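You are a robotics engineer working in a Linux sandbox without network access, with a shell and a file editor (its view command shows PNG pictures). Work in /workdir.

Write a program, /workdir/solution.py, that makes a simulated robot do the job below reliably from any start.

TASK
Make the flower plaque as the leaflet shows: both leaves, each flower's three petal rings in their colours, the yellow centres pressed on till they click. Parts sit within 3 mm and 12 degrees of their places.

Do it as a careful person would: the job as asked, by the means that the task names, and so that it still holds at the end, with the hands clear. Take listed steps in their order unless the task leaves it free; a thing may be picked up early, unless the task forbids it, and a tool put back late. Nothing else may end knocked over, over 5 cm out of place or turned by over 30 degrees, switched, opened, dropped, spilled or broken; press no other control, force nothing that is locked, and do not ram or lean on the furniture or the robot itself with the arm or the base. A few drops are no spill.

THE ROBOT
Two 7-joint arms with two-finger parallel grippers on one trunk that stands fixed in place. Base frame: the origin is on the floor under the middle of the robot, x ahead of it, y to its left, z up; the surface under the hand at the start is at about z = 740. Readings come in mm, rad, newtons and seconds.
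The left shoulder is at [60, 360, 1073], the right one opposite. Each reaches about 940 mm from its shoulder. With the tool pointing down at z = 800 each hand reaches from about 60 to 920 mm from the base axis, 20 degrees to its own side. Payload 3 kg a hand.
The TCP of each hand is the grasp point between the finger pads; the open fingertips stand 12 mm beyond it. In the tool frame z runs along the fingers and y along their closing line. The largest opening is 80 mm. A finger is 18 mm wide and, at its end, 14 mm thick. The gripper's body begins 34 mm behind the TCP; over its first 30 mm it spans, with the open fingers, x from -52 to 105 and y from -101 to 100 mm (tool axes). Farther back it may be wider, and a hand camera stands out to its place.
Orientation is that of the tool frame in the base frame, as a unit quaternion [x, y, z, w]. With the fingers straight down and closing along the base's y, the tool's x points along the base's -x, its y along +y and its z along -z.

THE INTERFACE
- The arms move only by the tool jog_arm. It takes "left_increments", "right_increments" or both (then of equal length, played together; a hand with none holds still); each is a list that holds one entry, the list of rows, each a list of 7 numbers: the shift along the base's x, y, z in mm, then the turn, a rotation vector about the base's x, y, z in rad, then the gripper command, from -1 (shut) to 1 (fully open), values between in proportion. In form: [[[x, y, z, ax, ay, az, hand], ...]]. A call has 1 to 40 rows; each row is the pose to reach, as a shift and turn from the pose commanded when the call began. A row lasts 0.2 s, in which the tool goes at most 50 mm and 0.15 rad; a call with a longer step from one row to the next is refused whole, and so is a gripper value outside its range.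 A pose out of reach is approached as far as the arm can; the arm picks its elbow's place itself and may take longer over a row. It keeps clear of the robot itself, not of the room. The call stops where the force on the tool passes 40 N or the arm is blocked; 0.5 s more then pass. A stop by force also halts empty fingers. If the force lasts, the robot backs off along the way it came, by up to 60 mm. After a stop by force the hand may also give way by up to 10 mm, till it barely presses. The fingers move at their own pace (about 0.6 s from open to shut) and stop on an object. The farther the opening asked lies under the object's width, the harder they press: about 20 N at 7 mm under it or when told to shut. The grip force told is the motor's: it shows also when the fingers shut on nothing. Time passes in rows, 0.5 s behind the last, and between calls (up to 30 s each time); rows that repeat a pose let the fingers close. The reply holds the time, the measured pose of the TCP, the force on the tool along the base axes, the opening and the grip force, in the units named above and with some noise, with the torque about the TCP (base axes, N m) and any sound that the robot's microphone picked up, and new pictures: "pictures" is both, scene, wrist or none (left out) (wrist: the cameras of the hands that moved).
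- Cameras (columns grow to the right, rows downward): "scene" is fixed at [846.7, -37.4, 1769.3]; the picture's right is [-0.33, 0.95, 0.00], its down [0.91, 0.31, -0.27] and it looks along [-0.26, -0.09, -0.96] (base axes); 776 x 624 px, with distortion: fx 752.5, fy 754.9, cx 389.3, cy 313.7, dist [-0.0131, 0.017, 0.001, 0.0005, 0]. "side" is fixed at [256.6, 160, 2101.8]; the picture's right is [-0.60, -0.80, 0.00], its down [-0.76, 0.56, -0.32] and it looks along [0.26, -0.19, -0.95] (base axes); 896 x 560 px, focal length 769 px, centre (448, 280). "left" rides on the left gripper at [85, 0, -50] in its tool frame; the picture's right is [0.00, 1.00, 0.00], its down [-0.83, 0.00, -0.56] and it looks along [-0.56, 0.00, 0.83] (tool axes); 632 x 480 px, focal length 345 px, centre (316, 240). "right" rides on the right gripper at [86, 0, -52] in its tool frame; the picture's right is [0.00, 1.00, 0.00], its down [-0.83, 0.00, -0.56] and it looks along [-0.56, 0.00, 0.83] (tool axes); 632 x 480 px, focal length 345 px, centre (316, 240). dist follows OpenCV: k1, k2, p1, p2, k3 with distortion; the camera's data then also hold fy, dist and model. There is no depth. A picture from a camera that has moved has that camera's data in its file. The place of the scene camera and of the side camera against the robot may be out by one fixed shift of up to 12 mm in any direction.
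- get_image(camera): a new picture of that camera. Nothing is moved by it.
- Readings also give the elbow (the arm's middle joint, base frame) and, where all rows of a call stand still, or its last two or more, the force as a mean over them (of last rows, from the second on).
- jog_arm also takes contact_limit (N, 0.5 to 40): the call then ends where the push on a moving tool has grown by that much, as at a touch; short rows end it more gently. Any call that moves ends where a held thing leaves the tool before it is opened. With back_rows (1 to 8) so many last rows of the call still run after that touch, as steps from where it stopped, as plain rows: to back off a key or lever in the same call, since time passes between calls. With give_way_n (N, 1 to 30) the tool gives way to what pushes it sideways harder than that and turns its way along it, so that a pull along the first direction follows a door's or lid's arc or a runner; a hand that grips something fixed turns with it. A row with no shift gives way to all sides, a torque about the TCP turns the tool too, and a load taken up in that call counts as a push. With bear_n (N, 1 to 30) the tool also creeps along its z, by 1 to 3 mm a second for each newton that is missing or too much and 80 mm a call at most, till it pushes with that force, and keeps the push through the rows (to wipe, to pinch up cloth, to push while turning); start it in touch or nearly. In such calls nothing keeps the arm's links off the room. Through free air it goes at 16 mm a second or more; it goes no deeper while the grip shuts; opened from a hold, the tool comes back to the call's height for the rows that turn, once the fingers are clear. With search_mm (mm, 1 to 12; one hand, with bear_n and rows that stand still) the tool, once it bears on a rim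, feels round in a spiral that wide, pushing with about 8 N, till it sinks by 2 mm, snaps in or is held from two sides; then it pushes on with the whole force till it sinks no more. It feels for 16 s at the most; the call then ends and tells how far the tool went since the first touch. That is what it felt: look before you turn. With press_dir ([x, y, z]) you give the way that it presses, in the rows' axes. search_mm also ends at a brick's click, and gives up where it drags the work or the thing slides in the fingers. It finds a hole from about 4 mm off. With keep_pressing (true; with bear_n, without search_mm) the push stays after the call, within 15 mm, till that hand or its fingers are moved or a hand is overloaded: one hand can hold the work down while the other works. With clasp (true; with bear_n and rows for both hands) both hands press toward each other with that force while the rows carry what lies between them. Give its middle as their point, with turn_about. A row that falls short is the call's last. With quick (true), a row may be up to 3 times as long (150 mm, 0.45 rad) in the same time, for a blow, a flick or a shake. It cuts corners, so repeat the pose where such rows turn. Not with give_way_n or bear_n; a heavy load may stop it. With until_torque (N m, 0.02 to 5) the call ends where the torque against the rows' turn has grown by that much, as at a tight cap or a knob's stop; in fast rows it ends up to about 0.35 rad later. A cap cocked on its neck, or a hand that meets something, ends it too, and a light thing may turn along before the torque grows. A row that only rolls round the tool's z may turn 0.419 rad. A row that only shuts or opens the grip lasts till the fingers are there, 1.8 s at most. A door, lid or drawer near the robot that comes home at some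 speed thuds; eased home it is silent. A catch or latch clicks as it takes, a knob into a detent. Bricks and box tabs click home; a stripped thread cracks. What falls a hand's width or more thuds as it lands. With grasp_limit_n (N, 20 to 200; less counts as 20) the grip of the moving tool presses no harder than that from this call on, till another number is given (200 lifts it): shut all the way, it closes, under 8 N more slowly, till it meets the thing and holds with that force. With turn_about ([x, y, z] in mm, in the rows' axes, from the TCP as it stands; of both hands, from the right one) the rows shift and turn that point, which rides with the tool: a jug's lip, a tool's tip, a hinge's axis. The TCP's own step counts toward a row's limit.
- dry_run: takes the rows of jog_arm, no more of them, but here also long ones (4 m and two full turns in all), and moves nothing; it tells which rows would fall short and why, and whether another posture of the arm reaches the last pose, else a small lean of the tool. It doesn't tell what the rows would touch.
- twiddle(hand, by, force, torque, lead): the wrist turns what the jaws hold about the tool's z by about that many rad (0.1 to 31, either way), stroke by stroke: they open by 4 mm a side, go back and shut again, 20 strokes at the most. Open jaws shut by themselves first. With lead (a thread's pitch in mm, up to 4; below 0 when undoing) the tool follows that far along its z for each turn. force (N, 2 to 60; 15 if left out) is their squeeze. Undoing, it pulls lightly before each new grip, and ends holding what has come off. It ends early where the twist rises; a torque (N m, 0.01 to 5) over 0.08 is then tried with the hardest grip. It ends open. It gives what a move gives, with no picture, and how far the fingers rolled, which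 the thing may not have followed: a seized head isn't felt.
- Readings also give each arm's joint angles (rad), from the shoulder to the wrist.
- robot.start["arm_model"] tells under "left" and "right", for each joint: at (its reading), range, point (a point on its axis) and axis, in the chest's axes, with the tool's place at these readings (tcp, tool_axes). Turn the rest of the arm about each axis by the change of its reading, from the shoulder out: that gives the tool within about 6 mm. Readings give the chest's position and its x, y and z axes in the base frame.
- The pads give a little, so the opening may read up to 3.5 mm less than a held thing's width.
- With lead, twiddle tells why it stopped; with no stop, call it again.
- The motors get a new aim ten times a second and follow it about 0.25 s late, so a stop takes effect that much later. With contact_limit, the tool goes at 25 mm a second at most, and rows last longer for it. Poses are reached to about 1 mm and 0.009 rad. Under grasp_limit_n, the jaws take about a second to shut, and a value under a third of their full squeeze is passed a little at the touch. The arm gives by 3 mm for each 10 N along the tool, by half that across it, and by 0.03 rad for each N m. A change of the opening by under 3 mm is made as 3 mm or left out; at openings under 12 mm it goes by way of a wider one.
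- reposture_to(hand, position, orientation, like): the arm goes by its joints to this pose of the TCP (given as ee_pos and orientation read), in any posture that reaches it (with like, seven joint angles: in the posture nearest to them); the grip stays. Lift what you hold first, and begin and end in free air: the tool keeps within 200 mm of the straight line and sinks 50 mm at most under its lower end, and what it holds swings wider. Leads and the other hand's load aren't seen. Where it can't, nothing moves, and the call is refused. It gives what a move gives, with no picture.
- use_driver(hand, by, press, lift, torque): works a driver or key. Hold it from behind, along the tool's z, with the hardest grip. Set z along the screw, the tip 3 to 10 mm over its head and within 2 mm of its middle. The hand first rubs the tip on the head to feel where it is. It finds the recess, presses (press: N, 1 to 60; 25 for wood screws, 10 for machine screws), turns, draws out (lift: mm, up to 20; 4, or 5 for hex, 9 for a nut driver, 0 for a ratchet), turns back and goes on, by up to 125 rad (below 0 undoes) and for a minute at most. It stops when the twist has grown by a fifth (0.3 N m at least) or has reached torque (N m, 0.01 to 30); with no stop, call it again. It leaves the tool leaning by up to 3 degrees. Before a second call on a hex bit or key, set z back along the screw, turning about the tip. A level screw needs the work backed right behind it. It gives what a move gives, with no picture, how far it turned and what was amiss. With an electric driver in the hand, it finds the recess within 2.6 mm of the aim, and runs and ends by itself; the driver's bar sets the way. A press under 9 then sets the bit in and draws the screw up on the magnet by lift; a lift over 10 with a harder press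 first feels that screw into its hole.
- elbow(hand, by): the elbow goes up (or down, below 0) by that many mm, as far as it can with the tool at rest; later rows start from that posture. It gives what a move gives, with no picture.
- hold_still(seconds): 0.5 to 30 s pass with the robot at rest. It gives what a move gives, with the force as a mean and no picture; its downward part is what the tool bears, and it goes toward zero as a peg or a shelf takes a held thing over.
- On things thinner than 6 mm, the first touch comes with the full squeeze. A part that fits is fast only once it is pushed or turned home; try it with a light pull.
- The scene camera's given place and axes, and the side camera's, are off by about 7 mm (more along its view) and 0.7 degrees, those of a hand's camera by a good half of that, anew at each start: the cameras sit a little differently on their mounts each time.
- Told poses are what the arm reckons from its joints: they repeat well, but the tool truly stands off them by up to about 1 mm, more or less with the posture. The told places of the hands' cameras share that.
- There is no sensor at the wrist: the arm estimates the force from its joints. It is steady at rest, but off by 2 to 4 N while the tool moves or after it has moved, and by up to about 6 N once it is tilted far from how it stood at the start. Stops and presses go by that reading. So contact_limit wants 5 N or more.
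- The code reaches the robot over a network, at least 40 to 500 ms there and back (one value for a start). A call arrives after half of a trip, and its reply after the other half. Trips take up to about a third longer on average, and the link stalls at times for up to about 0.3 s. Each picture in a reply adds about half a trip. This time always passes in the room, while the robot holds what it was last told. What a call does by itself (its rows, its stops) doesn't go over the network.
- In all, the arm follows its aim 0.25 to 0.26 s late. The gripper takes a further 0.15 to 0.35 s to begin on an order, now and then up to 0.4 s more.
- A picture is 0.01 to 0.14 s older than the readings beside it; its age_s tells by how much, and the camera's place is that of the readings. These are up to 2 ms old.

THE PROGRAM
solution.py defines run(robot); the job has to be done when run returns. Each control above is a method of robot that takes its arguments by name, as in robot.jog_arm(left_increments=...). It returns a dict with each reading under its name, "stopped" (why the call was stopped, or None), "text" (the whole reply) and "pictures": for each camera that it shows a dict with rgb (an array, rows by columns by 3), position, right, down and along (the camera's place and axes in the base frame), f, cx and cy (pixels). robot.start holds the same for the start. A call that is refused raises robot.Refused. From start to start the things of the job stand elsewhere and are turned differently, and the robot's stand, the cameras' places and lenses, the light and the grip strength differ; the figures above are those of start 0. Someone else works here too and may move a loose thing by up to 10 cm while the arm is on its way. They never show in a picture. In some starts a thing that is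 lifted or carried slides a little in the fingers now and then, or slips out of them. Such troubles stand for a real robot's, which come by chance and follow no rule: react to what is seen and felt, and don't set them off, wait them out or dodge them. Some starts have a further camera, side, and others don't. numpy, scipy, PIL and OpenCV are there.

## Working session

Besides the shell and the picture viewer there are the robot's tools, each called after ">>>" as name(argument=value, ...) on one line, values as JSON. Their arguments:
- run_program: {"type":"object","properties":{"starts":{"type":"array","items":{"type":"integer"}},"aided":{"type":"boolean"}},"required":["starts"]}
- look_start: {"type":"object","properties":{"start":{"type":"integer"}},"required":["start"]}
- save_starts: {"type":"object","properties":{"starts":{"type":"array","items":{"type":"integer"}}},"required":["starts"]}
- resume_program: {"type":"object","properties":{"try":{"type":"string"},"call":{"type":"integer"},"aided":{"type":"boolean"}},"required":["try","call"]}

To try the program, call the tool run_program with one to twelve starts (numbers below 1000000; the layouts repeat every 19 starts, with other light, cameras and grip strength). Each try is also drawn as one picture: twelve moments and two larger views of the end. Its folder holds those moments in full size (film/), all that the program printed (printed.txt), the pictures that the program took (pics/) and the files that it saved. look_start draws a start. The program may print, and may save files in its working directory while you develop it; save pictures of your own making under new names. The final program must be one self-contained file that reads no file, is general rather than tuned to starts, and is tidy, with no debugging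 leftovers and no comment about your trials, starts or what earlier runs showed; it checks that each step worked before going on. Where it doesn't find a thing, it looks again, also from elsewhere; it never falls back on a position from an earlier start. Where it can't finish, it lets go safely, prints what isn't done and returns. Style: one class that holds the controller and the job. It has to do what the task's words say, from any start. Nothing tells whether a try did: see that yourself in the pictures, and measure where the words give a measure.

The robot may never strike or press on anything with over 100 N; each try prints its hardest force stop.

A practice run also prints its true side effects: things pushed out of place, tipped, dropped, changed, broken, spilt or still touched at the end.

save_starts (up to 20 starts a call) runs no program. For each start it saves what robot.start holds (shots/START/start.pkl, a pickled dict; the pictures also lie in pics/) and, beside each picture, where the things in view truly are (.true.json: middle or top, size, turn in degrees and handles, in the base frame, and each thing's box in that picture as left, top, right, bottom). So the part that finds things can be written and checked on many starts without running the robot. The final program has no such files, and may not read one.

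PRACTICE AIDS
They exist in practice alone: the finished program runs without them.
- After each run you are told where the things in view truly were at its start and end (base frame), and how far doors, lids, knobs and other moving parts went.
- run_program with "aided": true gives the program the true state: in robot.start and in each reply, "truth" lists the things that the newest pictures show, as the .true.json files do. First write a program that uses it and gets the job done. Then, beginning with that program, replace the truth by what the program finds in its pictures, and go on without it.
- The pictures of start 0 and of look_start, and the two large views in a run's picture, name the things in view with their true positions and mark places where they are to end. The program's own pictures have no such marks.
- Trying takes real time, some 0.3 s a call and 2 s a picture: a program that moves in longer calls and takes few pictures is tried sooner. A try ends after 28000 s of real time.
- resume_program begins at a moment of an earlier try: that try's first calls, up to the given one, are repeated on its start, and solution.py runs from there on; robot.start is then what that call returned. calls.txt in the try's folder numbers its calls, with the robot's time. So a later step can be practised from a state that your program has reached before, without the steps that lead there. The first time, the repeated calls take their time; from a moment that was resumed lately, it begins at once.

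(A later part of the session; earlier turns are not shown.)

```bash
cd /workdir/dev; ls; wc -l src/*.py; cat mk.sh; cat src/p5.py
```

```text
a.png
a1.py
a2.py
a3.py
a4.py
a5.py
a6.py
a7.py
b.png
ba.pkl
ba1.py
ba2.py
ba3.py
base.py
c1.py
cal0.py
e1.py
e2.py
e3.py
e4.py
ed.py
ev.sh
fix1.py
fix2.py
fix3.py
fix4.py
fix5.py
fix6.py
full.py
hs.py
ld.py
lib.py
m1.png
m2.png
m3.png
m4.png
misc.py
mk.sh
mont.py
none.py
obs.pkl
ringfit.py
s1.py
s2.py
show.py
src
src_011
stress.py
t1.py
t2.py
t3.py
t4.py
t5.py
t6.py
t7.py
t8.py
tl.sh
wrap.py
  177 src/p1.py
   99 src/p2.py
  266 src/p3.py
  194 src/p4.py
  641 src/p5.py
 1377 total
#!/bin/sh
cd /workdir/dev; cat src/p1.py src/p2.py src/p3.py src/p4.py src/p5.py > full.py; grep -v '# DEV' full.py > lib.py
[ -n "$1" ] && cat full.py wrap.py $@ > ../solution.py
true
# ---------------------------------------------------------------------------------------------- the job
class PlaqueMaker:
    """Drives both arms and holds what is known of the work. A setback raises RuntimeError.

    The right hand puts every part in place. A part that it cannot reach, or cannot hold squarely where it
    lies, is first set down level on a free spot of the board.
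    """

    def __init__(self, robot):
        self.robot = robot
        self.reply = robot.start
        self.aim = {hand: self.tool(hand) for hand in HANDS}
        self.jaws = {hand: 80.0 for hand in HANDS}
        self.mount = {hand: self.told_mount(hand) for hand in HANDS}
        self.white = {hand: np.ones(3) for hand in HANDS}
        self.working = None
        self.clicks = 0
        self.board = None
        self.plaque = None
        self.steps = leaflet_steps()
        self.done = []
        self.doubts = []
        self.loose = []
        self.last_place = None
        self.held = None
        self.failed_grasps = []

    # ---- moving
    def tool(self, hand):
        return frame(self.reply[f'{hand}_ee_pos'], Rotation.from_quat(self.reply[f'{hand}_orientation']).as_matrix())

    def move(self, hand, *stops, pace=45, rest=1, picture=False, **limits):
        """Goes through the stops in straight lines. Returns why the robot stopped early, or None."""
        stops = [self.aim[hand], *stops]
        poses = [pose for start, end in zip(stops, stops[1:]) for pose in glide(hand, start, end, pace)]
        poses += [stops[-1]] * rest
        grip = float(np.clip(self.jaws[hand] / 40 - 1, -1, 1))
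        while poses:
            poses = glide(hand, self.aim[hand], poses[0], 48) + poses[1:]
            rows = [difference(pose, self.aim[hand]).tolist() + [grip] for pose in poses[:40]]
            rows = list(takewhile(lambda row: norm(row[3:6]) < 2.9, rows))
            goal, poses = poses[len(rows) - 1], poses[len(rows):]
            pictures = 'wrist' if picture and not poses else 'none'
            self.reply = self.robot.jog_arm(**{f'{hand}_increments': [rows]}, pictures=pictures, **limits)
            self.clicks += any(line.startswith('heard') and ('snap' in line or 'click' in line)
                               for line in self.reply['text'].splitlines())
            miss = difference(self.tool(hand), goal)
            short = norm(miss[:3]) > 3 or norm(miss[3:]) > 0.03
            self.aim[hand] = nudged(goal, miss * (1 if short or self.reply['stopped'] else 0.25))
            if self.reply['stopped']:
                return self.reply['stopped']
        return None

    def set_jaws(self, hand, opening):
        self.jaws[hand] = opening
        for _ in range(3):
            if not self.move(hand, rest=4):
                break

    def raise_elbow(self, hand):
        """The elbow wanders sideways as the wrist turns to and fro; this brings it back on top."""
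        if abs(self.reply[f'{hand}_joint angles'][2]) > 0.5:
            self.reply = self.robot.elbow(hand=hand, by=300)

    def travel(self, hand, goal, picture=False):
        """Goes up, across at a height that clears everything, and down to the goal."""
        if self.working != hand:
            self.park('left' if hand == 'right' else 'right')
            self.working = hand
        if not self.held:
            self.raise_elbow(hand)
        first, last = self.aim[hand], goal
        if self.board is not None:
            heights = cv2.dilate(np.maximum(self.scene(), HEIGHT['centre'] + BOARD_TOP), disc(15))
            for floor in self.board[2, 3] + np.arange(30 if self.held else TRAVEL_HEIGHT, 300, 4):
                first, last = (shifted(end, UP * max(0, floor - end[2, 3])) for end in (first, last))
                if self.headroom(heights, np.array([first] + glide(hand, first, last, 8))) > (7 if self.held else 15):
                    break
        stops = (first, first, last, last) if self.held else (first, last)
        stopped = self.move(hand, *stops, goal, pace=22 if self.held else 45, rest=2, picture=picture)
        if stopped:
            raise RuntimeError(f'the {hand} arm was stopped on its way: {stopped}')

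    def headroom(self, heights, tools):
        """How far the hand, and what it holds, stay above the scene at all these poses."""
        if not self.held:
            return self.room(heights, tools, 80).min()
        points = np.r_[hand_points(self.held.width), carry(self.held.pose, hull(self.held.kind))]
        return clearance(heights, inverse(self.board) @ tools, points).min()

    def park(self, hand):
        here = self.aim[hand]
        self.raise_elbow(hand)
        self.move(hand, shifted(here, UP * max(0, 880 - here[2, 3])), frame((420, 500 * SIDE[hand], 1040), tool_axes(0)))

    def scene(self, without=None):
        """The heights of everything on the table, as far as known, but for one loose part."""
        things = [carry(part.pose, hull(part.kind)) for part in self.loose if part is not without]
        things += [carry(self.plaque, circle(3, POST_HEIGHT, 8)[0] + (*post, 0)) for post in POSTS]
        things += [carry(self.plaque @ step.place, circle(1.5, PIN_HEIGHT, 8, x)[0])
                   for step in self.steps if step.kind == 'leaf' for x in (-PIN_OFFSET, PIN_OFFSET)]
        return self.built_scene(things)

    def built_scene(self, things=()):
        """The heights of the bare scene with the parts that are in place, and with further point sets."""
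        things = [*things, *[carry(self.plaque @ step.place, hull(step.kind)) for step in self.done]]
        return scene_with([carry(inverse(self.board), points) for points in things])

    def room(self, heights, tools, jaws):
        return clearance(heights, inverse(self.board) @ tools, hand_points(jaws))

    def wrist_travel(self, hand, tools):
        return np.abs(wrist_turn(hand, tools) - wrist_turn(hand, self.aim[hand]))

    # ---- looking
    def told_mount(self, hand):
        picture = self.robot.start['pictures'][hand]
        axes = np.c_[picture['right'], picture['down'], picture['along']]
        return inverse(self.tool(hand)) @ frame(picture['position'], Rotation.from_matrix(axes).as_matrix())

    def view(self, hand):
        """What the hand's camera shows now, with the grey of the board made neutral."""
        picture = (self.reply.get('pictures') or {}).get(hand) or self.robot.get_image(camera=hand)['pictures'][hand]
        image, focal, middle = picture['rgb'].astype(np.float32), picture['f'], np.array([picture['cx'], picture['cy']])
        if picture.get('dist') is not None:
            lens, ideal = (np.array([[focal, 0, middle[0]], [0, fy, middle[1]], [0, 0, 1]]) for fy in (picture['fy'], focal))
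            image = cv2.undistort(image, lens, np.array(picture['dist']), None, ideal)
        image = cv2.GaussianBlur(image, (0, 0), 0.7) / self.white[hand].astype(np.float32)
        return Record(image=image, focal=focal, middle=middle, hand=hand, jaws=self.reply[f'{hand}_opening'],
                      tool=self.tool(hand), camera=self.tool(hand) @ self.mount[hand])

    def look_from(self, hand, pose):
        self.travel(hand, pose, picture=True)
        return self.view(hand)

    def viewpoint(self, hand, target, distance, axes, off=28):
        """The tool pose whose camera sees the target from this distance, off degrees from the tool's axis."""
        eye = target - distance * axes @ turn('y', -off) @ UP
        return frame(eye - axes @ self.mount[hand][:3, 3], axes)

    def find_plaque(self):
        for x, y in (470, -170), (470, 60), (470, -400), (330, -170):
            rough = spot_plaque(self.look_from('right', frame((x, y, 1060), tool_axes(0))), 760)
            if rough is not None:
                closer = self.look_from('right', self.viewpoint('right', rough[:3, 3], 250, tool_axes(0)))
                plaque = fit_plaque(closer, rough, rough=True)
                if plaque is not None:
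                    self.plaque = levelled(plaque)
                    return
        raise RuntimeError('the plaque is not in sight')

    def calibrate(self, hand, angles, distance, plaque_known):
        """Finds how the camera sits on the hand, and its tint, from views of the plaque at these angles."""
        views, sightings, tints = [], [], []
        for yaw, pitch in angles:
            axes = tool_axes(azimuth(hand, self.plaque[:3, 3]) + yaw, pitch)
            view = self.look_from(hand, self.viewpoint(hand, self.plaque[:3, 3], distance, axes, 22))
            seen = fit_plaque(view, self.plaque, rough=True)
            if seen is not None:
                views.append(view)
                sightings.append(seen)
                beside = carry(seen, grid(np.arange(-100, 101, 4), [-80, -90, -100], BOARD_TOP))
                tints.append(np.median(sample(view.image, project(view, beside)), (0, 1)))
        if len(views) < (2 if plaque_known else 3):
            raise RuntimeError(f'the {hand} camera does not make out the plaque')
        self.mount[hand], plaque = fit_mount(views, sightings, self.mount[hand], self.plaque, plaque_known)
        self.white[hand] *= np.median(tints / np.mean(tints, 1, keepdims=True), 0)
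        if not plaque_known:
            self.board = self.plaque = levelled(plaque)

    def follow_plaque(self, view):
        """Notes where a close view shows the plaque now. Returns whether it showed."""
        plaque = fit_plaque(view, self.plaque)
        if plaque is not None:
            self.plaque = frame((*plaque[:2, 3], self.board[2, 3]), turn('z', heading(plaque)))
            apart = difference(self.plaque, self.board)
            self.board = nudged(self.board, apart - np.clip(apart, -PLAQUE_PLAY, PLAQUE_PLAY))
        return plaque is not None

    def survey_poses(self, wide=False):
        """Hands and poses from which the cameras look down on the whole board, or on the table round it too."""
        rows = [(-135, 0, 10, (300, 100, -100, -300)), (150, 165, 5, (-300, -100, 100, 300))]
        if wide:
            rows = [(v, yaw, 15, range(420, -421, -140)) for v, yaw in ((-260, 0), (-60, 70), (110, 110))]
        poses = []
        for v, yaw, pitch, us in rows:
            for eye in carry(self.board, [(u, v, 235) for u in us]):
                hand = 'left' if eye[1] > -20 else 'right'
                axes = tool_axes(-SIDE[hand] * yaw, pitch)
                pose = frame(eye - axes @ self.mount[hand][:3, 3], axes)
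                while spare_reach(hand, pose) < 10 and pose[0, 3] > 400:
                    pose = shifted(pose, (-10, 0, 0))
                poses.append((hand, pose))
        return sorted(poses, key=lambda each: each[0] != self.working)

    def notice(self, view, near=None):
        """Enters the loose parts that a view shows, all of them or those near a place, and returns them."""
        box = ((0, -70), (480, 250)) if near is None else (carry(inverse(self.board), near)[:2], (110, 110))
        known = [carry(self.plaque @ step.place, circle(HUB_RADIUS, HUB_HEIGHT, 8)[0] if step.colour else hull(step.kind))
                 for step in self.done]
        parts = []
        for part in find_parts(view, self.board, box, self.built_scene(), known):
            u, v, _ = carry(inverse(self.board), part.pose[:3, 3])
            if v > EASEL_FOOT and abs(u) < 300 or not self.wanted(part):
                continue
            parts.append(part)
            rivals = [other for other in self.loose if norm(middle_of(other) - middle_of(part)) < 13]
            if all(trust(part) > trust(other) for other in rivals):
                self.forget(*rivals)
                self.loose.append(part)
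        return parts

    def wanted(self, part):
        """How many parts like this one are still to be put in place."""
        return sum(alike(part, step) for step in self.steps[len(self.done):])

    def forget(self, *parts):
        self.loose = [part for part in self.loose if all(part is not other for other in parts)]

    def close_view(self, part, earlier):
        """A new close view of a part, from a side that shows it well and differs from the earlier views."""
        target, heights, choices = middle_of(part), self.scene(), []
        facing = UP if part.kind == 'centre' else part.pose[:3, 2]
        for hand in HANDS:
            tools = np.array([self.viewpoint(hand, target, 150, tool_axes(yaw, pitch))
                              for yaw in range(0, 360, 20) for pitch in (-15, 0, 15, 30)])
            sights = unit((tools @ self.mount[hand])[:, :3, 3] - target)
            costs = np.abs(np.degrees(np.arccos(sights @ facing)) - (40 if earlier and facing is UP else 22)) / 10
            costs += self.wrist_travel(hand, tools) / 100 + 2 * (hand == 'left') + 2 * (hand != self.working)
            for view in earlier:
                apart = np.degrees(np.arccos(np.clip(sights @ unit(view.camera[:3, 3] - target), -1, 1)))
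                costs += np.maximum(0, 48 - apart) / 4
            costs[(spare_reach(hand, tools) < 12) | (self.room(heights, tools, 80) < 15)] = np.inf
            choices.append((costs.min(), hand, tools[costs.argmin()]))
        cost, hand, tool = min(choices, key=lambda choice: choice[0])
        if np.isinf(cost):
            raise RuntimeError('no camera can get near it')
        self.jaws[hand] = 80
        return self.look_from(hand, tool)

    def inspect(self, part):
        """Measures a loose part from close by. Returns it, or None where it is no longer there."""
        self.forget(part)
        views, fits = [], []
        while len(views) < (3 if fits and (part.kind == 'centre' or len(fits) < 2) else 2):
            views.append(self.close_view(part, views))
            there = [other for other in self.notice(views[-1], middle_of(part))
                     if alike(other, part) and norm(middle_of(other) - middle_of(part)) < 20]
            if there:
                part = max(there, key=trust)
                fits.append(part)
                level = self.settled(part)
                if level:
                    fits = [level]
                    break
        else:
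            poses = [fit.pose for fit in fits]
            if part.kind == 'centre':
                poses += [pose @ frame((0, 0, HEIGHT['centre']), turn('x', 180)) for pose in poses]
< truncated lines 329-434 >
...    self.move(hand, shifted(tool, -6 * UP * feel_for_ground), pace=3, contact_limit=6)
        if norm(self.tool(hand)[:3, 3] - tool[:3, 3]) > 2 + 2 * feel_for_ground:
            raise RuntimeError('the fingers do not get down to it')
        self.set_jaws(hand, grasp.width - SQUEEZE[kind])
        in_hand = inverse(self.tool(hand)) @ now.pose
        in_hand[1, 3] -= carry(in_hand, (0, 0, HEIGHT[kind] / 2))[1]
        self.forget(part)
        self.held = Record(hand=hand, kind=kind, colour=part.colour, pose=in_hand, width=grasp.width)
        self.check_hold()
        self.move(hand, shifted(self.aim[hand], 25 * UP), pace=10, rest=0)
        self.check_hold()
        self.failed_grasps.pop()

    def drag(self, part):
        """Slides a part that cannot be taken where it lies into the open, with shut fingers bearing on it."""
        heights, choices = self.scene(without=part), []
        start = middle_of(part) + UP * (HEIGHT[part.kind] / 2 + FINGERTIP)
        for shift, free in slides(heights, Record(kind=part.kind, pose=inverse(self.board) @ part.pose)):
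            paths = np.array([[frame(start + self.board[:3, :3] @ shift * k, tool_axes(yaw)) for k in np.linspace(0, 1, 5)]
                              for yaw in range(0, 360, 30)])
            costs = 3 * np.maximum(0, 1 - self.room(heights, paths, 0)).mean(1)
            costs += norm(shift) / 20 if free else 18 - norm(shift) / 10
            for hand in HANDS:
                total = np.where(spare_reach(hand, paths).min(1) > 10, costs + (hand != self.working), np.inf)
                choices.append((total.min(), hand, paths[total.argmin()]))
        cost, hand, tools = min(choices, key=lambda choice: choice[0], default=(np.inf, None, None))
        if np.isinf(cost):
            raise RuntimeError('there is no room or reach to take it')
        self.jaws[hand] = 0
        self.travel(hand, shifted(tools[0], 20 * UP))
        self.move(hand, shifted(tools[0], -8 * UP), pace=3, contact_limit=5)
        self.move(hand, shifted(self.aim[hand], (tools[-1] - tools[0])[:3, 3] * (1.4, 1.4, 0)), pace=3, bear_n=4)
        part.pose = shifted(part.pose, (self.tool(hand) - tools[0])[:3, 3] * (1, 1, 0))
        self.last_place = middle_of(part)
        self.move(hand, shifted(self.aim[hand], 40 * UP), pace=10)

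    def holding(self):
        held = self.held
        return held and self.reply[f'{held.hand}_opening'] > max(held.width - SQUEEZE[held.kind] + 1.2, 8)

    def check_hold(self):
        if not self.holding():
            raise RuntimeError('it is not between the fingers')

    def measure_hold(self, view):
        """Finds in the hand's own picture how the part sits in the fingers now."""
        held = self.held
        self.check_hold()
        expected = view.tool @ held.pose
        axes = np.kron(np.eye(2), view.tool[:3, :3])
        firm, slack = (axes @ stiffness(*spreads) @ axes.T for spreads in ((0.4, 0.3, 0.3, 1.5, 1, 3), (5, 0.3, 5, 3, 15, 10)))
        fit = fit_part(held.kind, [view], expected, firm, reaches=(1.2, 0.8, 0.6, 0.5))
        starts = [nudged(expected, axes @ (x, 0, z, 0, np.radians(pitch), 0))
                  for x, z, pitch in product((-4, 0, 4), (-3, 0, 3, 6), (-14, 0, 14))]
        slid = max((fit_part(held.kind, [view], start, slack, expected) for start in starts), key=lambda each: each.match)
        self.note = fit, slid  # DEV
        if slid.match > fit.match + 0.1:
            fit = slid
        if fit.match < 0.3:
            raise RuntimeError('it does not show in the fingers as it should')
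        held.pose = inverse(view.tool) @ fit.pose

    def free_spots(self, heights):
        """Where the held part may be set down: spots, what speaks against each, and the turns that it may have there."""
        held = self.held
        if held.kind == 'leaf':
            rests = np.array([(*rest, RAIL_TOP) for rest in LEAF_RESTS
                              if height_at(heights, grid(range(-36, 37, 2), range(-36, 37, 2)) + (*rest, 0)).max() <= RAIL_TOP])
            if len(rests):
                return carry(self.board, rests), np.zeros(len(rests)), (0, 180)
        spots = grid(np.arange(-290, 291, 10), np.arange(-110, 131, 10), BOARD_TOP).reshape(-1, 3)
        free = height_at(cv2.distanceTransform(np.uint8(heights == BOARD_TOP), cv2.DIST_L2, 5), spots) - RADIUS[held.kind]
        spots = carry(self.board, spots)
        spare = spare_reach('right', np.array([frame(spot, tool_axes(0)) for spot in spots]))
        costs = norm(spots - self.aim[held.hand][:3, 3]) / 100 + np.maximum(0, 25 - free) / 3 + np.maximum(0, 60 - spare) / 15
        costs += np.maximum(0, 70 - free) / 15 * (held.kind == 'centre' and tilt(held.pose) < 150)
        order = [k for k in np.argsort(costs) if free[k] > 4 and spare[k] > 15][:60]
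        return spots[order], costs[order], range(0, 360, 20)

    def plan_set_down(self):
        """The tool pose that sets the held part down as level as may be, where the right hand can take it."""
        held, heights = self.held, self.scene()
        spots, costs, yaws = self.free_spots(heights)
        upright = rotvec_between(held.pose[:3, 2], -UP)
        choices = []
        for share, yaw in product(np.linspace(1, 0, 19), yaws if len(spots) else ()):
            axes = tool_axes(0) @ spin(share * upright)
            axes = turn('z', heading(self.board) + yaw - heading(axes @ held.pose[:3, :3])) @ axes
            part = axes @ held.pose[:3]
            lowest = carry(frame(part[:, 3], part[:, :3]), hull(held.kind))[:, 2].min()
            tools = np.tile(frame(axes=axes), (len(spots), 1, 1))
            tools[:, :3, 3] = spots - part[:, 3] * (1, 1, 0) + UP * (0.7 - lowest)
            lift = np.maximum(0, 1.2 - self.room(heights, tools, held.width + 12))
            tools[:, 2, 3] += lift
            slope = tilt(part)
            unsettled = slope / 4 if slope < 34 or held.kind != 'centre' else 15 + abs(slope - 90) / 4
            total = costs + lift + unsettled + (180 - tilt(axes)) / 12 + self.wrist_travel(held.hand, tools) / 200
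            total += 3 * (held.kind == 'leaf' and yaw != 180)
            total[(spare_reach(held.hand, tools) < 5) | (tilt(axes) < 132)] = np.inf
            choices.append((total.min(), tools[total.argmin()]))
        cost, tool = min(choices, key=lambda choice: choice[0], default=(np.inf, None))
        if np.isinf(cost):
            raise RuntimeError('there is no free spot to set it down')
        return tool

    def set_down(self):
        hand, tool = self.held.hand, self.plan_set_down()
        self.travel(hand, shifted(tool, 25 * UP))
        self.check_hold()
        self.move(hand, tool, pace=3, contact_limit=6)
        self.release()

    def release(self, picture=False):
        """Opens the fingers a little and draws the hand away. The part is noted as lying below them."""
        held, hand = self.held, self.held.hand
        pose = levelled(self.tool(hand) @ held.pose)
        pose[2, 3] = self.board[2, 3] + height_at(self.built_scene(), carry(inverse(self.board), pose[:3, 3]))
        self.loose.append(Record(kind=held.kind, colour=held.colour, pose=pose, match=2, views=[]))
        self.last_place = pose[:3, 3]
        self.set_jaws(hand, self.reply[f'{hand}_opening'] + 9)
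        self.held = None
        self.move(hand, shifted(self.aim[hand], 12 * UP), pace=6, rest=0)
        self.move(hand, shifted(self.aim[hand], 40 * UP), rest=2, picture=picture)

    # ---- putting a part in its place
    def insert(self, step):
        """Lowers the held part over its post or pins, and returns the tool pose that has it fully seated."""
        heights, jaws = self.scene(), WIDTH[step.kind] + 9
        tools = self.seated_tools(step, self.held.pose)
        costs = np.maximum(0, 1 - self.room(heights, tools, jaws)) + self.wrist_travel('right', tools) / 100
        costs += np.abs(wrist_turn('right', tools)) / 200 + np.maximum(0, 20 - spare_reach('right', tools))
        k = costs.argmin()
        hover = shifted(tools[k], UP * max(step.peg + 6, 20))
        view = self.look_from('right', hover)
        for x, y in AIMS:
            self.measure_hold(view)
            if not self.follow_plaque(view):
                self.set_down()
                self.find_plaque()
                raise RuntimeError('the plaque was not where it had been')
            seated = self.seated_tools(step, self.held.pose)[k]
            gap = max(0 if step.kind == 'centre' else 0.8, 0.6 - self.room(heights, seated, jaws))
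            if tilt(seated) < 160 or gap > min(step.peg - 1.5, 6) or spare_reach('right', seated) < 0:
                raise RuntimeError('it sits askew in the fingers')
            seated = seated @ frame((x, y, 0))
            self.move('right', shifted(seated, UP * (step.peg + 3)), pace=12, rest=2)
            for limit in 5, 8:
                stopped = self.move('right', shifted(seated, UP * gap), pace=1.6, contact_limit=limit)
                left = self.tool('right')[2, 3] - seated[2, 3]
                if not stopped or left < gap + 2 or abs(left - step.peg) < 2:
                    break
            self.check_hold()
            print(f'  left {left:.1f} gap {gap:.1f} aim {x} {y}')  # DEV
            if left < min(gap + 3.5, step.peg - 1.4):
                return seated
            self.move('right', shifted(self.aim['right'], 4 * UP), shifted(seated, UP * (step.peg + 8)), pace=8, rest=2, picture=True)
            view = self.view('right')
        raise RuntimeError('it does not go on')

    def press_home(self, seated, clicks):
        """Presses a flower centre down till it clicks: first as it is held, then with shut fingers from above."""
        for limit in 11, 16:
            if self.clicks == clicks:
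                self.move('right', shifted(seated, -UP * (2 + 0.3 * limit)), pace=0.7, contact_limit=limit)
        self.move('right', shifted(self.aim['right'], UP * max(0, 0.3 * self.reply['right_ft_force'][2])), pace=2)
        if self.clicks > clicks:
            return self.release(picture=True)
        top = carry(seated @ self.held.pose, (0, 0, HEIGHT['centre']))
        touch = frame(top + FINGERTIP * UP, tool_axes(heading(seated[:3, :3] @ FINGERS_DOWN)))
        self.release()
        self.set_jaws('right', 0)
        self.move('right', shifted(touch, 8 * UP))
        for limit in 18, 26, 34:
            if self.clicks == clicks:
                self.move('right', shifted(touch, -UP * (2 + 0.3 * limit)), pace=0.8, contact_limit=limit)
        self.move('right', shifted(touch, 10 * UP), pace=6, rest=0)
        self.jaws['right'] = 40
        self.move('right', shifted(touch, 45 * UP), rest=2, picture=True)

    def examine(self, step, view):
        """Fits a step's part at its place."""
        self.follow_plaque(view)
        place = self.plaque @ step.place
        yaws = (0, -12, 12, -24, 24) if step.colour else (0,)
        fit = max((fit_part(step.kind, [view], place @ frame((0, 0, z), turn('z', yaw)), stiffness(0.5, 0.5, 3, 4, 4, 15),
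                            reaches=(1.8, 1.2, 0.8, 0.5)) for yaw in yaws for z in (0, 3.5)), key=lambda each: each.match)
        fit.colour = step.colour
        return fit

    def sits_well(self, step, part, distance=2.2, angle=7, match=0.45):
        """Whether a part, as it was fitted, lies in a step's place."""
        off = inverse(self.plaque @ step.place) @ part.pose
        turned = 0 if step.kind == 'centre' else abs(wrap(heading(off), step.period))
        return part.match > match and norm(off[:3, 3]) < distance and max(turned, tilt(off)) < angle

    def place(self, step):
        """Puts the held part in its place. Returns whether it sits well."""
        clicks = self.clicks
        seated = self.insert(step)
        if step.kind == 'centre':
            self.press_home(seated, clicks)
            if self.clicks > clicks:
                return True
        else:
            self.release(picture=True)
        well = self.sits_well(step, self.examine(step, self.view('right')))
        if well and step.kind == 'centre':
            self.doubts.append(f'{step.name} did not click')
        return well

    def add(self, step):
        """Does one step of the leaflet, trying anew after each setback."""
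        self.last_place, self.failed_grasps = RIGHT_SHOULDER, []
        for _ in range(20):
            try:
                part = self.locate(step)
                self.last_place = middle_of(part)
                if step.kind != 'centre' and self.sits_well(step, part):
                    self.forget(part)
                    break
                grasp = self.plan_grasp(part, step)
                if grasp is None:
                    self.drag(part)
                    continue
                self.pick(part, grasp)
                if not grasp.direct:
                    self.set_down()
                elif self.place(step):
                    self.loose.pop()
                    break
            except RuntimeError as setback:
                print(f'{step.name}: {setback}')
                self.free_hand()
        else:
            raise RuntimeError('it failed time after time')
        self.done.append(step)

    def free_hand(self):
        """After a setback: sets down what is still held, and lifts the hand clear."""
        try:
            if self.holding():
                self.set_down()
        except RuntimeError as setback:
            print(f'while setting it down: {setback}')
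        if self.held:
            self.release()
        elif self.working:
            self.move(self.working, self.aim[self.working] @ frame((0, 0, -30)), pace=15)

    def review(self):
        """Looks the finished plaque over, and says what is amiss."""
        views = [self.look_at_plaque((*post, 10)) for post in POSTS]
        for step in self.steps:
            view = min(views, key=lambda each: norm(each.camera[:3, 3] - carry(self.plaque, step.place[:3, 3])))
            if not self.sits_well(step, self.examine(step, view), 3, 12, 0.3):
                self.doubts.append(f'{step.name} is not as the leaflet shows')
        print('Not done: ' + '; '.join(self.doubts) if self.doubts else 'The plaque is made.')

    def make(self):
        try:
            self.find_plaque()
            self.calibrate('right', [(-20, 0), (-20, -25), (-80, -12), (70, -12), (160, 18), (160, -5)], 230, False)
            self.calibrate('left', [(0, -12), (0, -28), (50, -20), (-50, -20)], 280, True)
            for hand, pose in self.survey_poses():
                self.notice(self.look_from(hand, pose))
            for step in self.steps:
                self.add(step)
            self.review()
        except (RuntimeError, LookupError, self.robot.Refused) as reason:
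            print(f'Stopped: {reason}. Not done:', ', '.join(step.name for step in self.steps[len(self.done):]))
            self.free_hand()
        if self.working:
            self.park(self.working)


def run(robot):
    PlaqueMaker(robot).make()
```

```bash
cd /workdir/dev; sed -n 225,345p src/p5.py
```

```text
            tools = np.array([self.viewpoint(hand, target, 150, tool_axes(yaw, pitch))
                              for yaw in range(0, 360, 20) for pitch in (-15, 0, 15, 30)])
            sights = unit((tools @ self.mount[hand])[:, :3, 3] - target)
            costs = np.abs(np.degrees(np.arccos(sights @ facing)) - (40 if earlier and facing is UP else 22)) / 10
            costs += self.wrist_travel(hand, tools) / 100 + 2 * (hand == 'left') + 2 * (hand != self.working)
            for view in earlier:
                apart = np.degrees(np.arccos(np.clip(sights @ unit(view.camera[:3, 3] - target), -1, 1)))
                costs += np.maximum(0, 48 - apart) / 4
            costs[(spare_reach(hand, tools) < 12) | (self.room(heights, tools, 80) < 15)] = np.inf
            choices.append((costs.min(), hand, tools[costs.argmin()]))
        cost, hand, tool = min(choices, key=lambda choice: choice[0])
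        if np.isinf(cost):
            raise RuntimeError('no camera can get near it')
        self.jaws[hand] = 80
        return self.look_from(hand, tool)

    def inspect(self, part):
        """Measures a loose part from close by. Returns it, or None where it is no longer there."""
        self.forget(part)
        views, fits = [], []
        while len(views) < (3 if fits and (part.kind == 'centre' or len(fits) < 2) else 2):
            views.append(self.close_view(part, views))
            there = [other for other in self.notice(views[-1], middle_of(part))
                     if alike(other, part) and norm(middle_of(other) - middle_of(part)) < 20]
            if there:
                part = max(there, key=trust)
                fits.append(part)
                level = self.settled(part)
                if level:
                    fits = [level]
                    break
        else:
            poses = [fit.pose for fit in fits]
            if part.kind == 'centre':
                poses += [pose @ frame((0, 0, HEIGHT['centre']), turn('x', 180)) for pose in poses]
            fits = [fit_part(part.kind, views, pose, stiffness(9, 9, 9, 20, 20, 20)) for pose in poses]
        if not fits:
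            return None
        best = max(fits, key=lambda fit: fit.match)
        best.colour = part.colour
        self.forget(*[other for other in self.loose
                      if norm(middle_of(other) - middle_of(best)) < 13 or best.colour and alike(other, best)])
        self.loose.append(best)
        return best

    def settled(self, part):
        """The part fitted anew as resting level on what is under it, or None where it does not."""
        local = inverse(self.board) @ part.pose
        around = height_at(bare_scene(), carry(local, hull('leaf') if part.kind == 'leaf' else circle(12, 0, 8)[0]))
        under = around.max()
        if tilt(local) > 4 or abs(local[2, 3] - under) > 4 or part.kind != 'leaf' and around.min() < under:
            return None
        pixel = project(part.views[-1], middle_of(part))
        middle = on_level(part.views[-1], pixel, self.board[2, 3] + under + HEIGHT[part.kind] / 2)
        pose = frame(middle - UP * HEIGHT[part.kind] / 2, turn('z', heading(part.pose)))
        level = fit_part(part.kind, part.views[-1:], pose, resting(0.05, 0.1), reaches=(1.2, 0.8, 0.6, 0.5))
        return level if level.match > max(0.55, part.match - 0.12) else None

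    def locate(self, step):
        """Finds and measures the part for a step. Where one of its sort is missing, the table is searched anew."""
        if norm((self.last_place - carry(self.plaque, step.place[:3, 3]))[:2]) < 25:
            part = self.examine(step, self.look_at_plaque(step.place[:3, 3]))
            if part.match > 0.6:
                self.forget(*[other for other in self.loose if norm((middle_of(other) - middle_of(part))[:2]) < 25])
                self.loose.append(part)
                return part
        searches = self.survey_poses()
        searches.sort(key=lambda each: norm((each[1] @ self.mount[each[0]])[:2, 3] - self.last_place[:2]))
        searches += self.survey_poses(wide=True)
        for _ in range(60):
            known = [part for part in self.loose if alike(part, step)]
            if searches and len(known) < self.wanted(step):
                hand, pose = searches.pop(0)
                self.jaws[hand] = 80
                self.notice(self.look_from(hand, pose))
            elif known:
                part = self.inspect(max(known, key=lambda each: trust(each) if each.colour else
                                        -norm(middle_of(each) - self.last_place)))
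                if part:
                    return part
        raise LookupError('it is nowhere to be seen')

    def look_at_plaque(self, point):
        poses = [self.viewpoint('right', carry(self.plaque, point), 150, tool_axes(0, pitch), 22) for pitch in (15, 5, -5)]
        self.jaws['right'] = 80
        return self.look_from('right', max(poses, key=lambda pose: min(spare_reach('right', pose), 15)))

    # ---- picking up and setting down
    def seated_tools(self, step, in_hand):
        """The tool poses that have a held part in its place, one for each turn of it that looks the same."""
        turns = np.array([frame(axes=turn('z', yaw)) for yaw in range(0, 360, step.period)])
        if step.kind == 'leaf':
            unrolled = spin(rotvec_between(in_hand[:3, 2], unit(in_hand[:3, 2] * (1, 0, 1))))
            in_hand = frame(in_hand[:3, 3], unrolled @ in_hand[:3, :3])
        return self.plaque @ step.place @ turns @ inverse(in_hand)

    def plan_grasp(self, part, step):
        """The best hand, tool pose and opening to take a part with, and whether it can go straight to its place.

        Returns None where there is no room or reach for any grasp.
        """
        heights, best = self.scene(without=part), Record(cost=np.inf)
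        for (width, ways, faults), play in product(grips_from_above(part), (7, 4, 2)):
            tools, jaws = part.pose @ ways, width + 2 + 2 * play
            square, room = self.fit_to_place(step, width, ways, heights), self.room(heights, tools, jaws)
            for hand in HANDS:
                spare = np.minimum(spare_reach(hand, tools), spare_reach(hand, tools @ STAND_OFF))
                direct = square & (hand == 'right')
                costs = faults + 2.5 * np.maximum(0, 3 - room) + (7 - play) ** 2 / 9 + (180 - tilt(tools)) / 40 + 2 * ~direct
                costs += np.maximum(0, 25 - spare) / 20 + self.wrist_travel(hand, tools) / 200 + (hand != self.working)
                for failed in self.failed_grasps:
                    costs += 2 * (np.abs(tools - failed)[:, :3] < (0.2, 0.2, 0.2, 8)).all((1, 2))
                costs[(spare < 3) | (room < 0.7)] = np.inf
                k = costs.argmin()
                if costs[k] < best.cost:
                    best = Record(cost=costs[k], hand=hand, way=ways[k], width=width, jaws=jaws, direct=direct[k], room=room[k])
        return best if np.isfinite(best.cost) else None

    def fit_to_place(self, step, width, ways, heights):
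        """Which of these ways to hold a part let the right hand put it in its place."""
        if step.kind != 'leaf':
```

```bash
cd /workdir/dev; cat src/p1.py src/p2.py
```

```text
"""Makes the flower plaque: two leaves, then the petal rings by size, then the three yellow centres.

Lengths are in mm and angles in degrees, unless a name says otherwise. A pose is a 4 x 4 matrix.
"""
from functools import lru_cache
from itertools import product, takewhile
from types import SimpleNamespace as Record

import cv2
import numpy as np
from scipy.interpolate import CubicSpline
from scipy.ndimage import center_of_mass
from scipy.optimize import least_squares
from scipy.spatial import cKDTree
from scipy.spatial.transform import Rotation

# ---------------------------------------------------------------------------------------------- the kit
# Plaque frame: origin in the middle of its top, x from the eyelet to the square end, z up. The plaque has some
# play between its rails; the board's frame is that of the plaque as it is first found.
STITCH_LINE = np.array([[118, -49], [118, 49], [-95.85, 49], [-118, 26.9], [-118, -26.9], [-95.85, -49]])
PLAQUE_HALF = np.array([125, 56])
PLAQUE_PLAY = np.array([1.5, 1.5, 0, 0, 0, np.radians(0.8)])
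BOARD_MIDDLE, BOARD_HALF = np.array([0, 12]), np.array([320, 140])
BOARD_TOP, TABLE_TOP, RAIL_TOP = -12, -20, -4
LEAF_RESTS = [(-55, 105), (55, 105)]
EASEL_FOOT = 182
POSTS = [(-66, -14), (6, 18), (80, -14)]
POST_HEIGHT, PIN_HEIGHT, PIN_OFFSET = 22, 4.5, 13

# The leaflet: where each leaf lies and points, each flower's colours from large to small, and its turn.
LEAF_PLACES = [(-54, 30.5, 165), (16, -32, 188)]
FLOWER_COLOURS = [('pink', 'cream', 'purple'), ('cream', 'purple', 'pink'), ('purple', 'pink', 'cream')]
FLOWER_TURNS = [0, 11, 22]
RINGS = ('large', 'medium', 'small')

# A part's frame: origin in the middle of its underside, x along a petal or toward the leaf's tip.
HUB_RADIUS, HUB_HEIGHT, HOLE_RADIUS = 8.0, 5.0, 2.55
PETAL_RIMS = {
    'large': [[8.02, 3.65, 4.1], [10.71, 5.42, 4.95], [14.7, 8.0, 6.55], [19.44, 9.96, 8.6],
              [24.74, 8.36, 10.6], [27.74, 3.05, 11.2], [28.12, 0, 10.9]],
    'medium': [[5.99, 1.16, 3.2], [8.98, 3.69, 4.6], [12.49, 6.38, 6.4], [15.9, 7.8, 8.2],
               [19.25, 6.94, 9.8], [21.36, 3.5, 10.45], [22.07, 0, 10.15]],
    'small': [[7.32, 1.01, 3.45], [8.86, 3.34, 4.7], [10.98, 5.17, 6.05], [12.92, 5.94, 7.25],
              [14.9, 5.16, 8.15], [16.2, 2.54, 8.3], [16.61, 0, 7.95]]}
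LEAF_HALF_WIDTHS = [0, 3.2, 6.35, 7.75, 9.15, 10.45, 11.75, 12.25, 12.55, 13.2, 13.85, 13.75, 13.6, 13.8, 13.95, 13.45,
                    12.9, 12.7, 12.55, 11.75, 10.95, 10.5, 10.0, 9.05, 7.95, 7.35, 6.6, 5.4, 4.45, 3.45, 2.5, 0.7, 0]
RADIUS = {'large': 28, 'medium': 22, 'small': 16.6, 'centre': 7.05, 'leaf': 32}
WIDTH = {'large': 52, 'medium': 41, 'small': 31, 'centre': 14, 'leaf': 28}
HEIGHT = {'large': 11, 'medium': 10.3, 'small': 8.3, 'centre': 14.2, 'leaf': 2}

# -------------------------------------------------------------------------------------------- the robot
HANDS = ('left', 'right')
SIDE = {'left': 1, 'right': -1}
FINGERS_DOWN = np.diag([-1.0, 1.0, -1.0])
UP = np.array([0, 0, 1.0])
FINGERTIP = 12
TRAVEL_HEIGHT = 68
RIGHT_SHOULDER = np.array([60, -360, 1073])
SQUEEZE = {'large': 9, 'medium': 9, 'small': 9, 'centre': 14, 'leaf': 4}
# Shifts of the aim, in the tool's frame, for one try after another at a post or at the pins.
AIMS = [(0, 0), (0, 0), (1.1, 0), (-1.1, 0), (0, 1), (0, -1), (2.2, 0), (-2.2, 0)]


# --------------------------------------------------------------------------------------------- geometry
def frame(place=(0, 0, 0), axes=np.eye(3)):
    pose = np.eye(4)
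    pose[:3, :3], pose[:3, 3] = axes, place
    return pose


def turn(axis, angle):
    c, s = np.cos(np.radians(angle)), np.sin(np.radians(angle))
    return np.roll([[1, 0, 0], [0, c, -s], [0, s, c]], 'xyz'.index(axis), (0, 1))


def tool_axes(yaw, pitch=0):
    """Fingers down; at yaw 0 the camera is on the robot's side, and a positive pitch raises it."""
    return turn('z', yaw) @ turn('y', pitch) @ FINGERS_DOWN


def spin(rotvec):
    return cv2.Rodrigues(np.array(rotvec, float))[0]


def rotvec(axes):
    return Rotation.from_matrix(axes).as_rotvec()


def rotvec_between(start, end):
    """The smallest turn that takes one direction to another."""
    axis = np.cross(start, end)
    return (unit(axis) if norm(axis) > 1e-6 else np.array([0, 1, 0])) * np.arctan2(norm(axis), start @ end)


def carry(pose, points):
    return np.asarray(points, float) @ pose[:3, :3].T + pose[:3, 3]


def inverse(pose):
    return frame(-pose[:3, 3] @ pose[:3, :3], pose[:3, :3].T)


def shifted(pose, by):
    return frame(pose[:3, 3] + by, pose[:3, :3])


def nudged(pose, step):
    """The pose shifted by step[:3] and turned about its origin by step[3:] (rad), in its parent's axes."""
    return frame(pose[:3, 3] + step[:3], spin(step[3:]) @ pose[:3, :3])


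def difference(pose, other):
    """The step that nudges other to pose."""
    return np.r_[pose[:3, 3] - other[:3, 3], rotvec(pose[:3, :3] @ other[:3, :3].T)]


def norm(vectors):
    return np.linalg.norm(vectors, axis=-1)


def unit(vectors):
    return vectors / (norm(vectors)[..., None] + 1e-12)


def wrap(angle, period=360):
    return (angle + period / 2) % period - period / 2


def heading(axes):
    """The turn about z that is left when the tilt of these axes is taken out."""
    return np.degrees(np.arctan2(axes[..., 1, 0] - axes[..., 0, 1], axes[..., 0, 0] + axes[..., 1, 1]))


def tilt(axes):
    return np.degrees(np.arccos(np.clip(axes[..., 2, 2], -1, 1)))


def levelled(pose):
    return frame(pose[:3, 3], turn('z', heading(pose)))


def stiffness(*spreads):
    """Inverse covariance of a pose, from its spreads along (mm) and about (degrees) the three axes."""
    return np.diag(1 / np.r_[spreads[:3], np.radians(spreads[3:])] ** 2)


def project(view, points):
    local = (np.asarray(points, float) - view.camera[:3, 3]) @ view.camera[:3, :3]
    return view.middle + view.focal * local[..., :2] / np.maximum(local[..., 2:], 1)


def rays(view, pixels):
    local = (np.asarray(pixels, float) - view.middle) / view.focal
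    return np.concatenate([local, np.ones_like(local[..., :1])], -1) @ view.camera[:3, :3].T


def on_level(view, pixels, z):
    """Where the rays through these pixels meet the level plane at height z."""
    ray = rays(view, pixels)
    return view.camera[:3, 3] + ray * (z - view.camera[2, 3]) / np.minimum(ray[..., 2:], -0.05)


def sample(image, pixels, outside=cv2.BORDER_REPLICATE):
    pixels = np.asarray(pixels, np.float32)
    values = cv2.remap(image, pixels.reshape(-1, pixels.shape[-2], 2), None, cv2.INTER_LINEAR, borderMode=outside)
    return values.reshape(pixels.shape[:-1] + image.shape[2:])


def disc(size):
    return cv2.getStructuringElement(cv2.MORPH_ELLIPSE, (size, size))


def grid(xs, ys, z=0):
    x, y = np.meshgrid(xs, ys)
    return np.stack([x, y, np.full(x.shape, z)], -1).astype(float)


# ------------------------------------------------------------------------------------ seeing the plaque
def stitches():
    """The stitches round the plaque's border, without those that a corner or the eyelet cuts."""
    corners = np.vstack([STITCH_LINE, STITCH_LINE[:1]])
    ends = np.r_[0, np.cumsum(norm(np.diff(corners, axis=0)))]
    lengths = np.delete(0.72 + 6.0005 * np.arange(107), [0, 16, 53, 57, 61, 62, 66, 67, 71])
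    return np.c_[np.interp(lengths, ends, corners[:, 0]), np.interp(lengths, ends, corners[:, 1]), 0 * lengths]


STITCHES = stitches()


def stitch_pixels(view):
    """The middles of the small pale marks on warm ground in a picture."""
    red, blue = view.image[..., 0], view.image[..., 2]
    ground = cv2.morphologyEx(blue, cv2.MORPH_OPEN, disc(9))
    rise = blue - ground
    peak = cv2.dilate(rise, disc(9))
    warm = cv2.blur(red, (9, 9)) > 1.15 * cv2.blur(blue, (9, 9))
    crest = np.maximum(rise - 0.68 * peak, 0) * ((peak > 0.17 * ground) & (peak > 9) & warm)
    count, labels = cv2.connectedComponents((crest > 0).astype(np.uint8))
    return np.reshape(center_of_mass(crest, labels, np.arange(1, count)), (-1, 2))[:, ::-1]


def spot_plaque(view, z):
    """A rough pose of the plaque: the orange slab of its size with the grey board round it."""
    step = 3
    ground = grid(np.arange(300, 1000, step), np.arange(-650, 500, step), z)
    warmth = np.log((view.image[..., 0] + 5) / (view.image[..., 2] + 5))
    inside = sample(np.ones_like(warmth), project(view, ground), cv2.BORDER_CONSTANT) > 0.99
    warmth = sample(warmth, project(view, ground))
    warmth = np.where(inside, np.clip(warmth, *np.percentile(warmth[inside], [8, 99])), np.median(warmth[inside]))
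    offsets = grid(*[np.arange(-56, 57) * step] * 2)
    best = Record(score=-np.inf)
    for yaw in range(-130, -49, 4):
        beyond = (np.abs(offsets @ turn('z', yaw))[..., :2] - PLAQUE_HALF).max(-1)
        slab, rim = beyond < -4, (beyond > 6) & (beyond < 26)
        scores = cv2.filter2D(warmth.astype(np.float32), -1, slab / slab.sum() - rim / rim.sum())
        if scores.max() > best.score:
            place = ground.reshape(-1, 3)[scores.argmax()]
            best = Record(score=scores.max(), pose=frame(place, turn('z', yaw)))
    return best.pose if best.score > 0.25 else None


def align_stitches(view, marks, plaque):
    """Of the poses within 2 cm of a rough one, that which lays the most stitches on marks."""
    best = Record(votes=-1)
    for rise in np.arange(-13.5, 13.6, 1.5):
        level = shifted(plaque, UP * rise)
        flat = carry(inverse(level), on_level(view, marks, level[2, 3]))[:, :2]
        flat = flat[(np.abs(flat) < PLAQUE_HALF + 25).all(1)]
        for yaw in np.arange(-3.5, 3.6, 0.5):
            offsets = (flat[:, None] - (STITCHES @ turn('z', yaw).T)[:, :2]).reshape(-1, 2)
            cells = np.round(offsets[np.abs(offsets).max(1) < 24] + 24).astype(int)
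            votes = np.bincount(cells[:, 1] * 49 + cells[:, 0], minlength=49 * 49).reshape(49, 49)
            votes = cv2.GaussianBlur(votes.astype(np.float32), (3, 3), 0.8)
            if votes.max() > best.votes:
                y, x = divmod(votes.argmax(), 49)
                best = Record(votes=votes.max(), pose=level @ frame((x - 24, y - 24, 0), turn('z', yaw)))
    return best.pose


def fit_plaque(view, plaque, rough=False):
    """The plaque's pose from its stitches in one picture, or None. Unless rough, it starts within 2 mm."""
    marks = stitch_pixels(view)
    if len(marks) < 14:
        return None
    start = plaque = align_stitches(view, marks, plaque) if rough else plaque
    weights = np.zeros(6) if rough else np.array([0.25, 0.25, 0.6, 140, 140, 30])
    for reach in (2.6, 1.2, 0.6):
        points = carry(plaque, STITCHES)
        gaps, nearest = cKDTree(marks).query(project(view, points))
        near = gaps * norm(points - view.camera[:3, 3]) / view.focal < reach
        if near.sum() < (40 if rough else 12):
            return None

        def errors(step):
            missed = project(view, carry(nudged(start, step), STITCHES[near])) - marks[nearest[near]]
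            return np.r_[missed.ravel(), step * weights]

        plaque = nudged(start, least_squares(errors, np.zeros(6), loss='soft_l1', f_scale=0.2).x)
    return plaque


def fit_mount(views, sightings, mount, plaque, plaque_known):
    """The camera's pose on its hand, and the plaque's, that make all sightings of the plaque agree."""
    in_camera = [inverse(view.camera) @ seen for view, seen in zip(views, sightings)]
    plaque_weights = [2, 2, 2, 500, 500, 500] if plaque_known else [0, 0, 0.1, 200, 200, 0]

    def errors(steps):
        camera, place = nudged(mount, steps[:6]), nudged(plaque, steps[6:])
        gaps = [difference(view.tool @ camera @ seen, place) * [4, 4, 4, 600, 600, 1000]
                for view, seen in zip(views, in_camera)]
        return np.r_[np.ravel(gaps), steps[:6] * [0.2, 0.2, 0.2, 100, 100, 100], steps[6:] * plaque_weights]

    steps = least_squares(errors, np.zeros(12), loss='soft_l1', f_scale=2).x
    return nudged(mount, steps[:6]), nudged(plaque, steps[6:])
```

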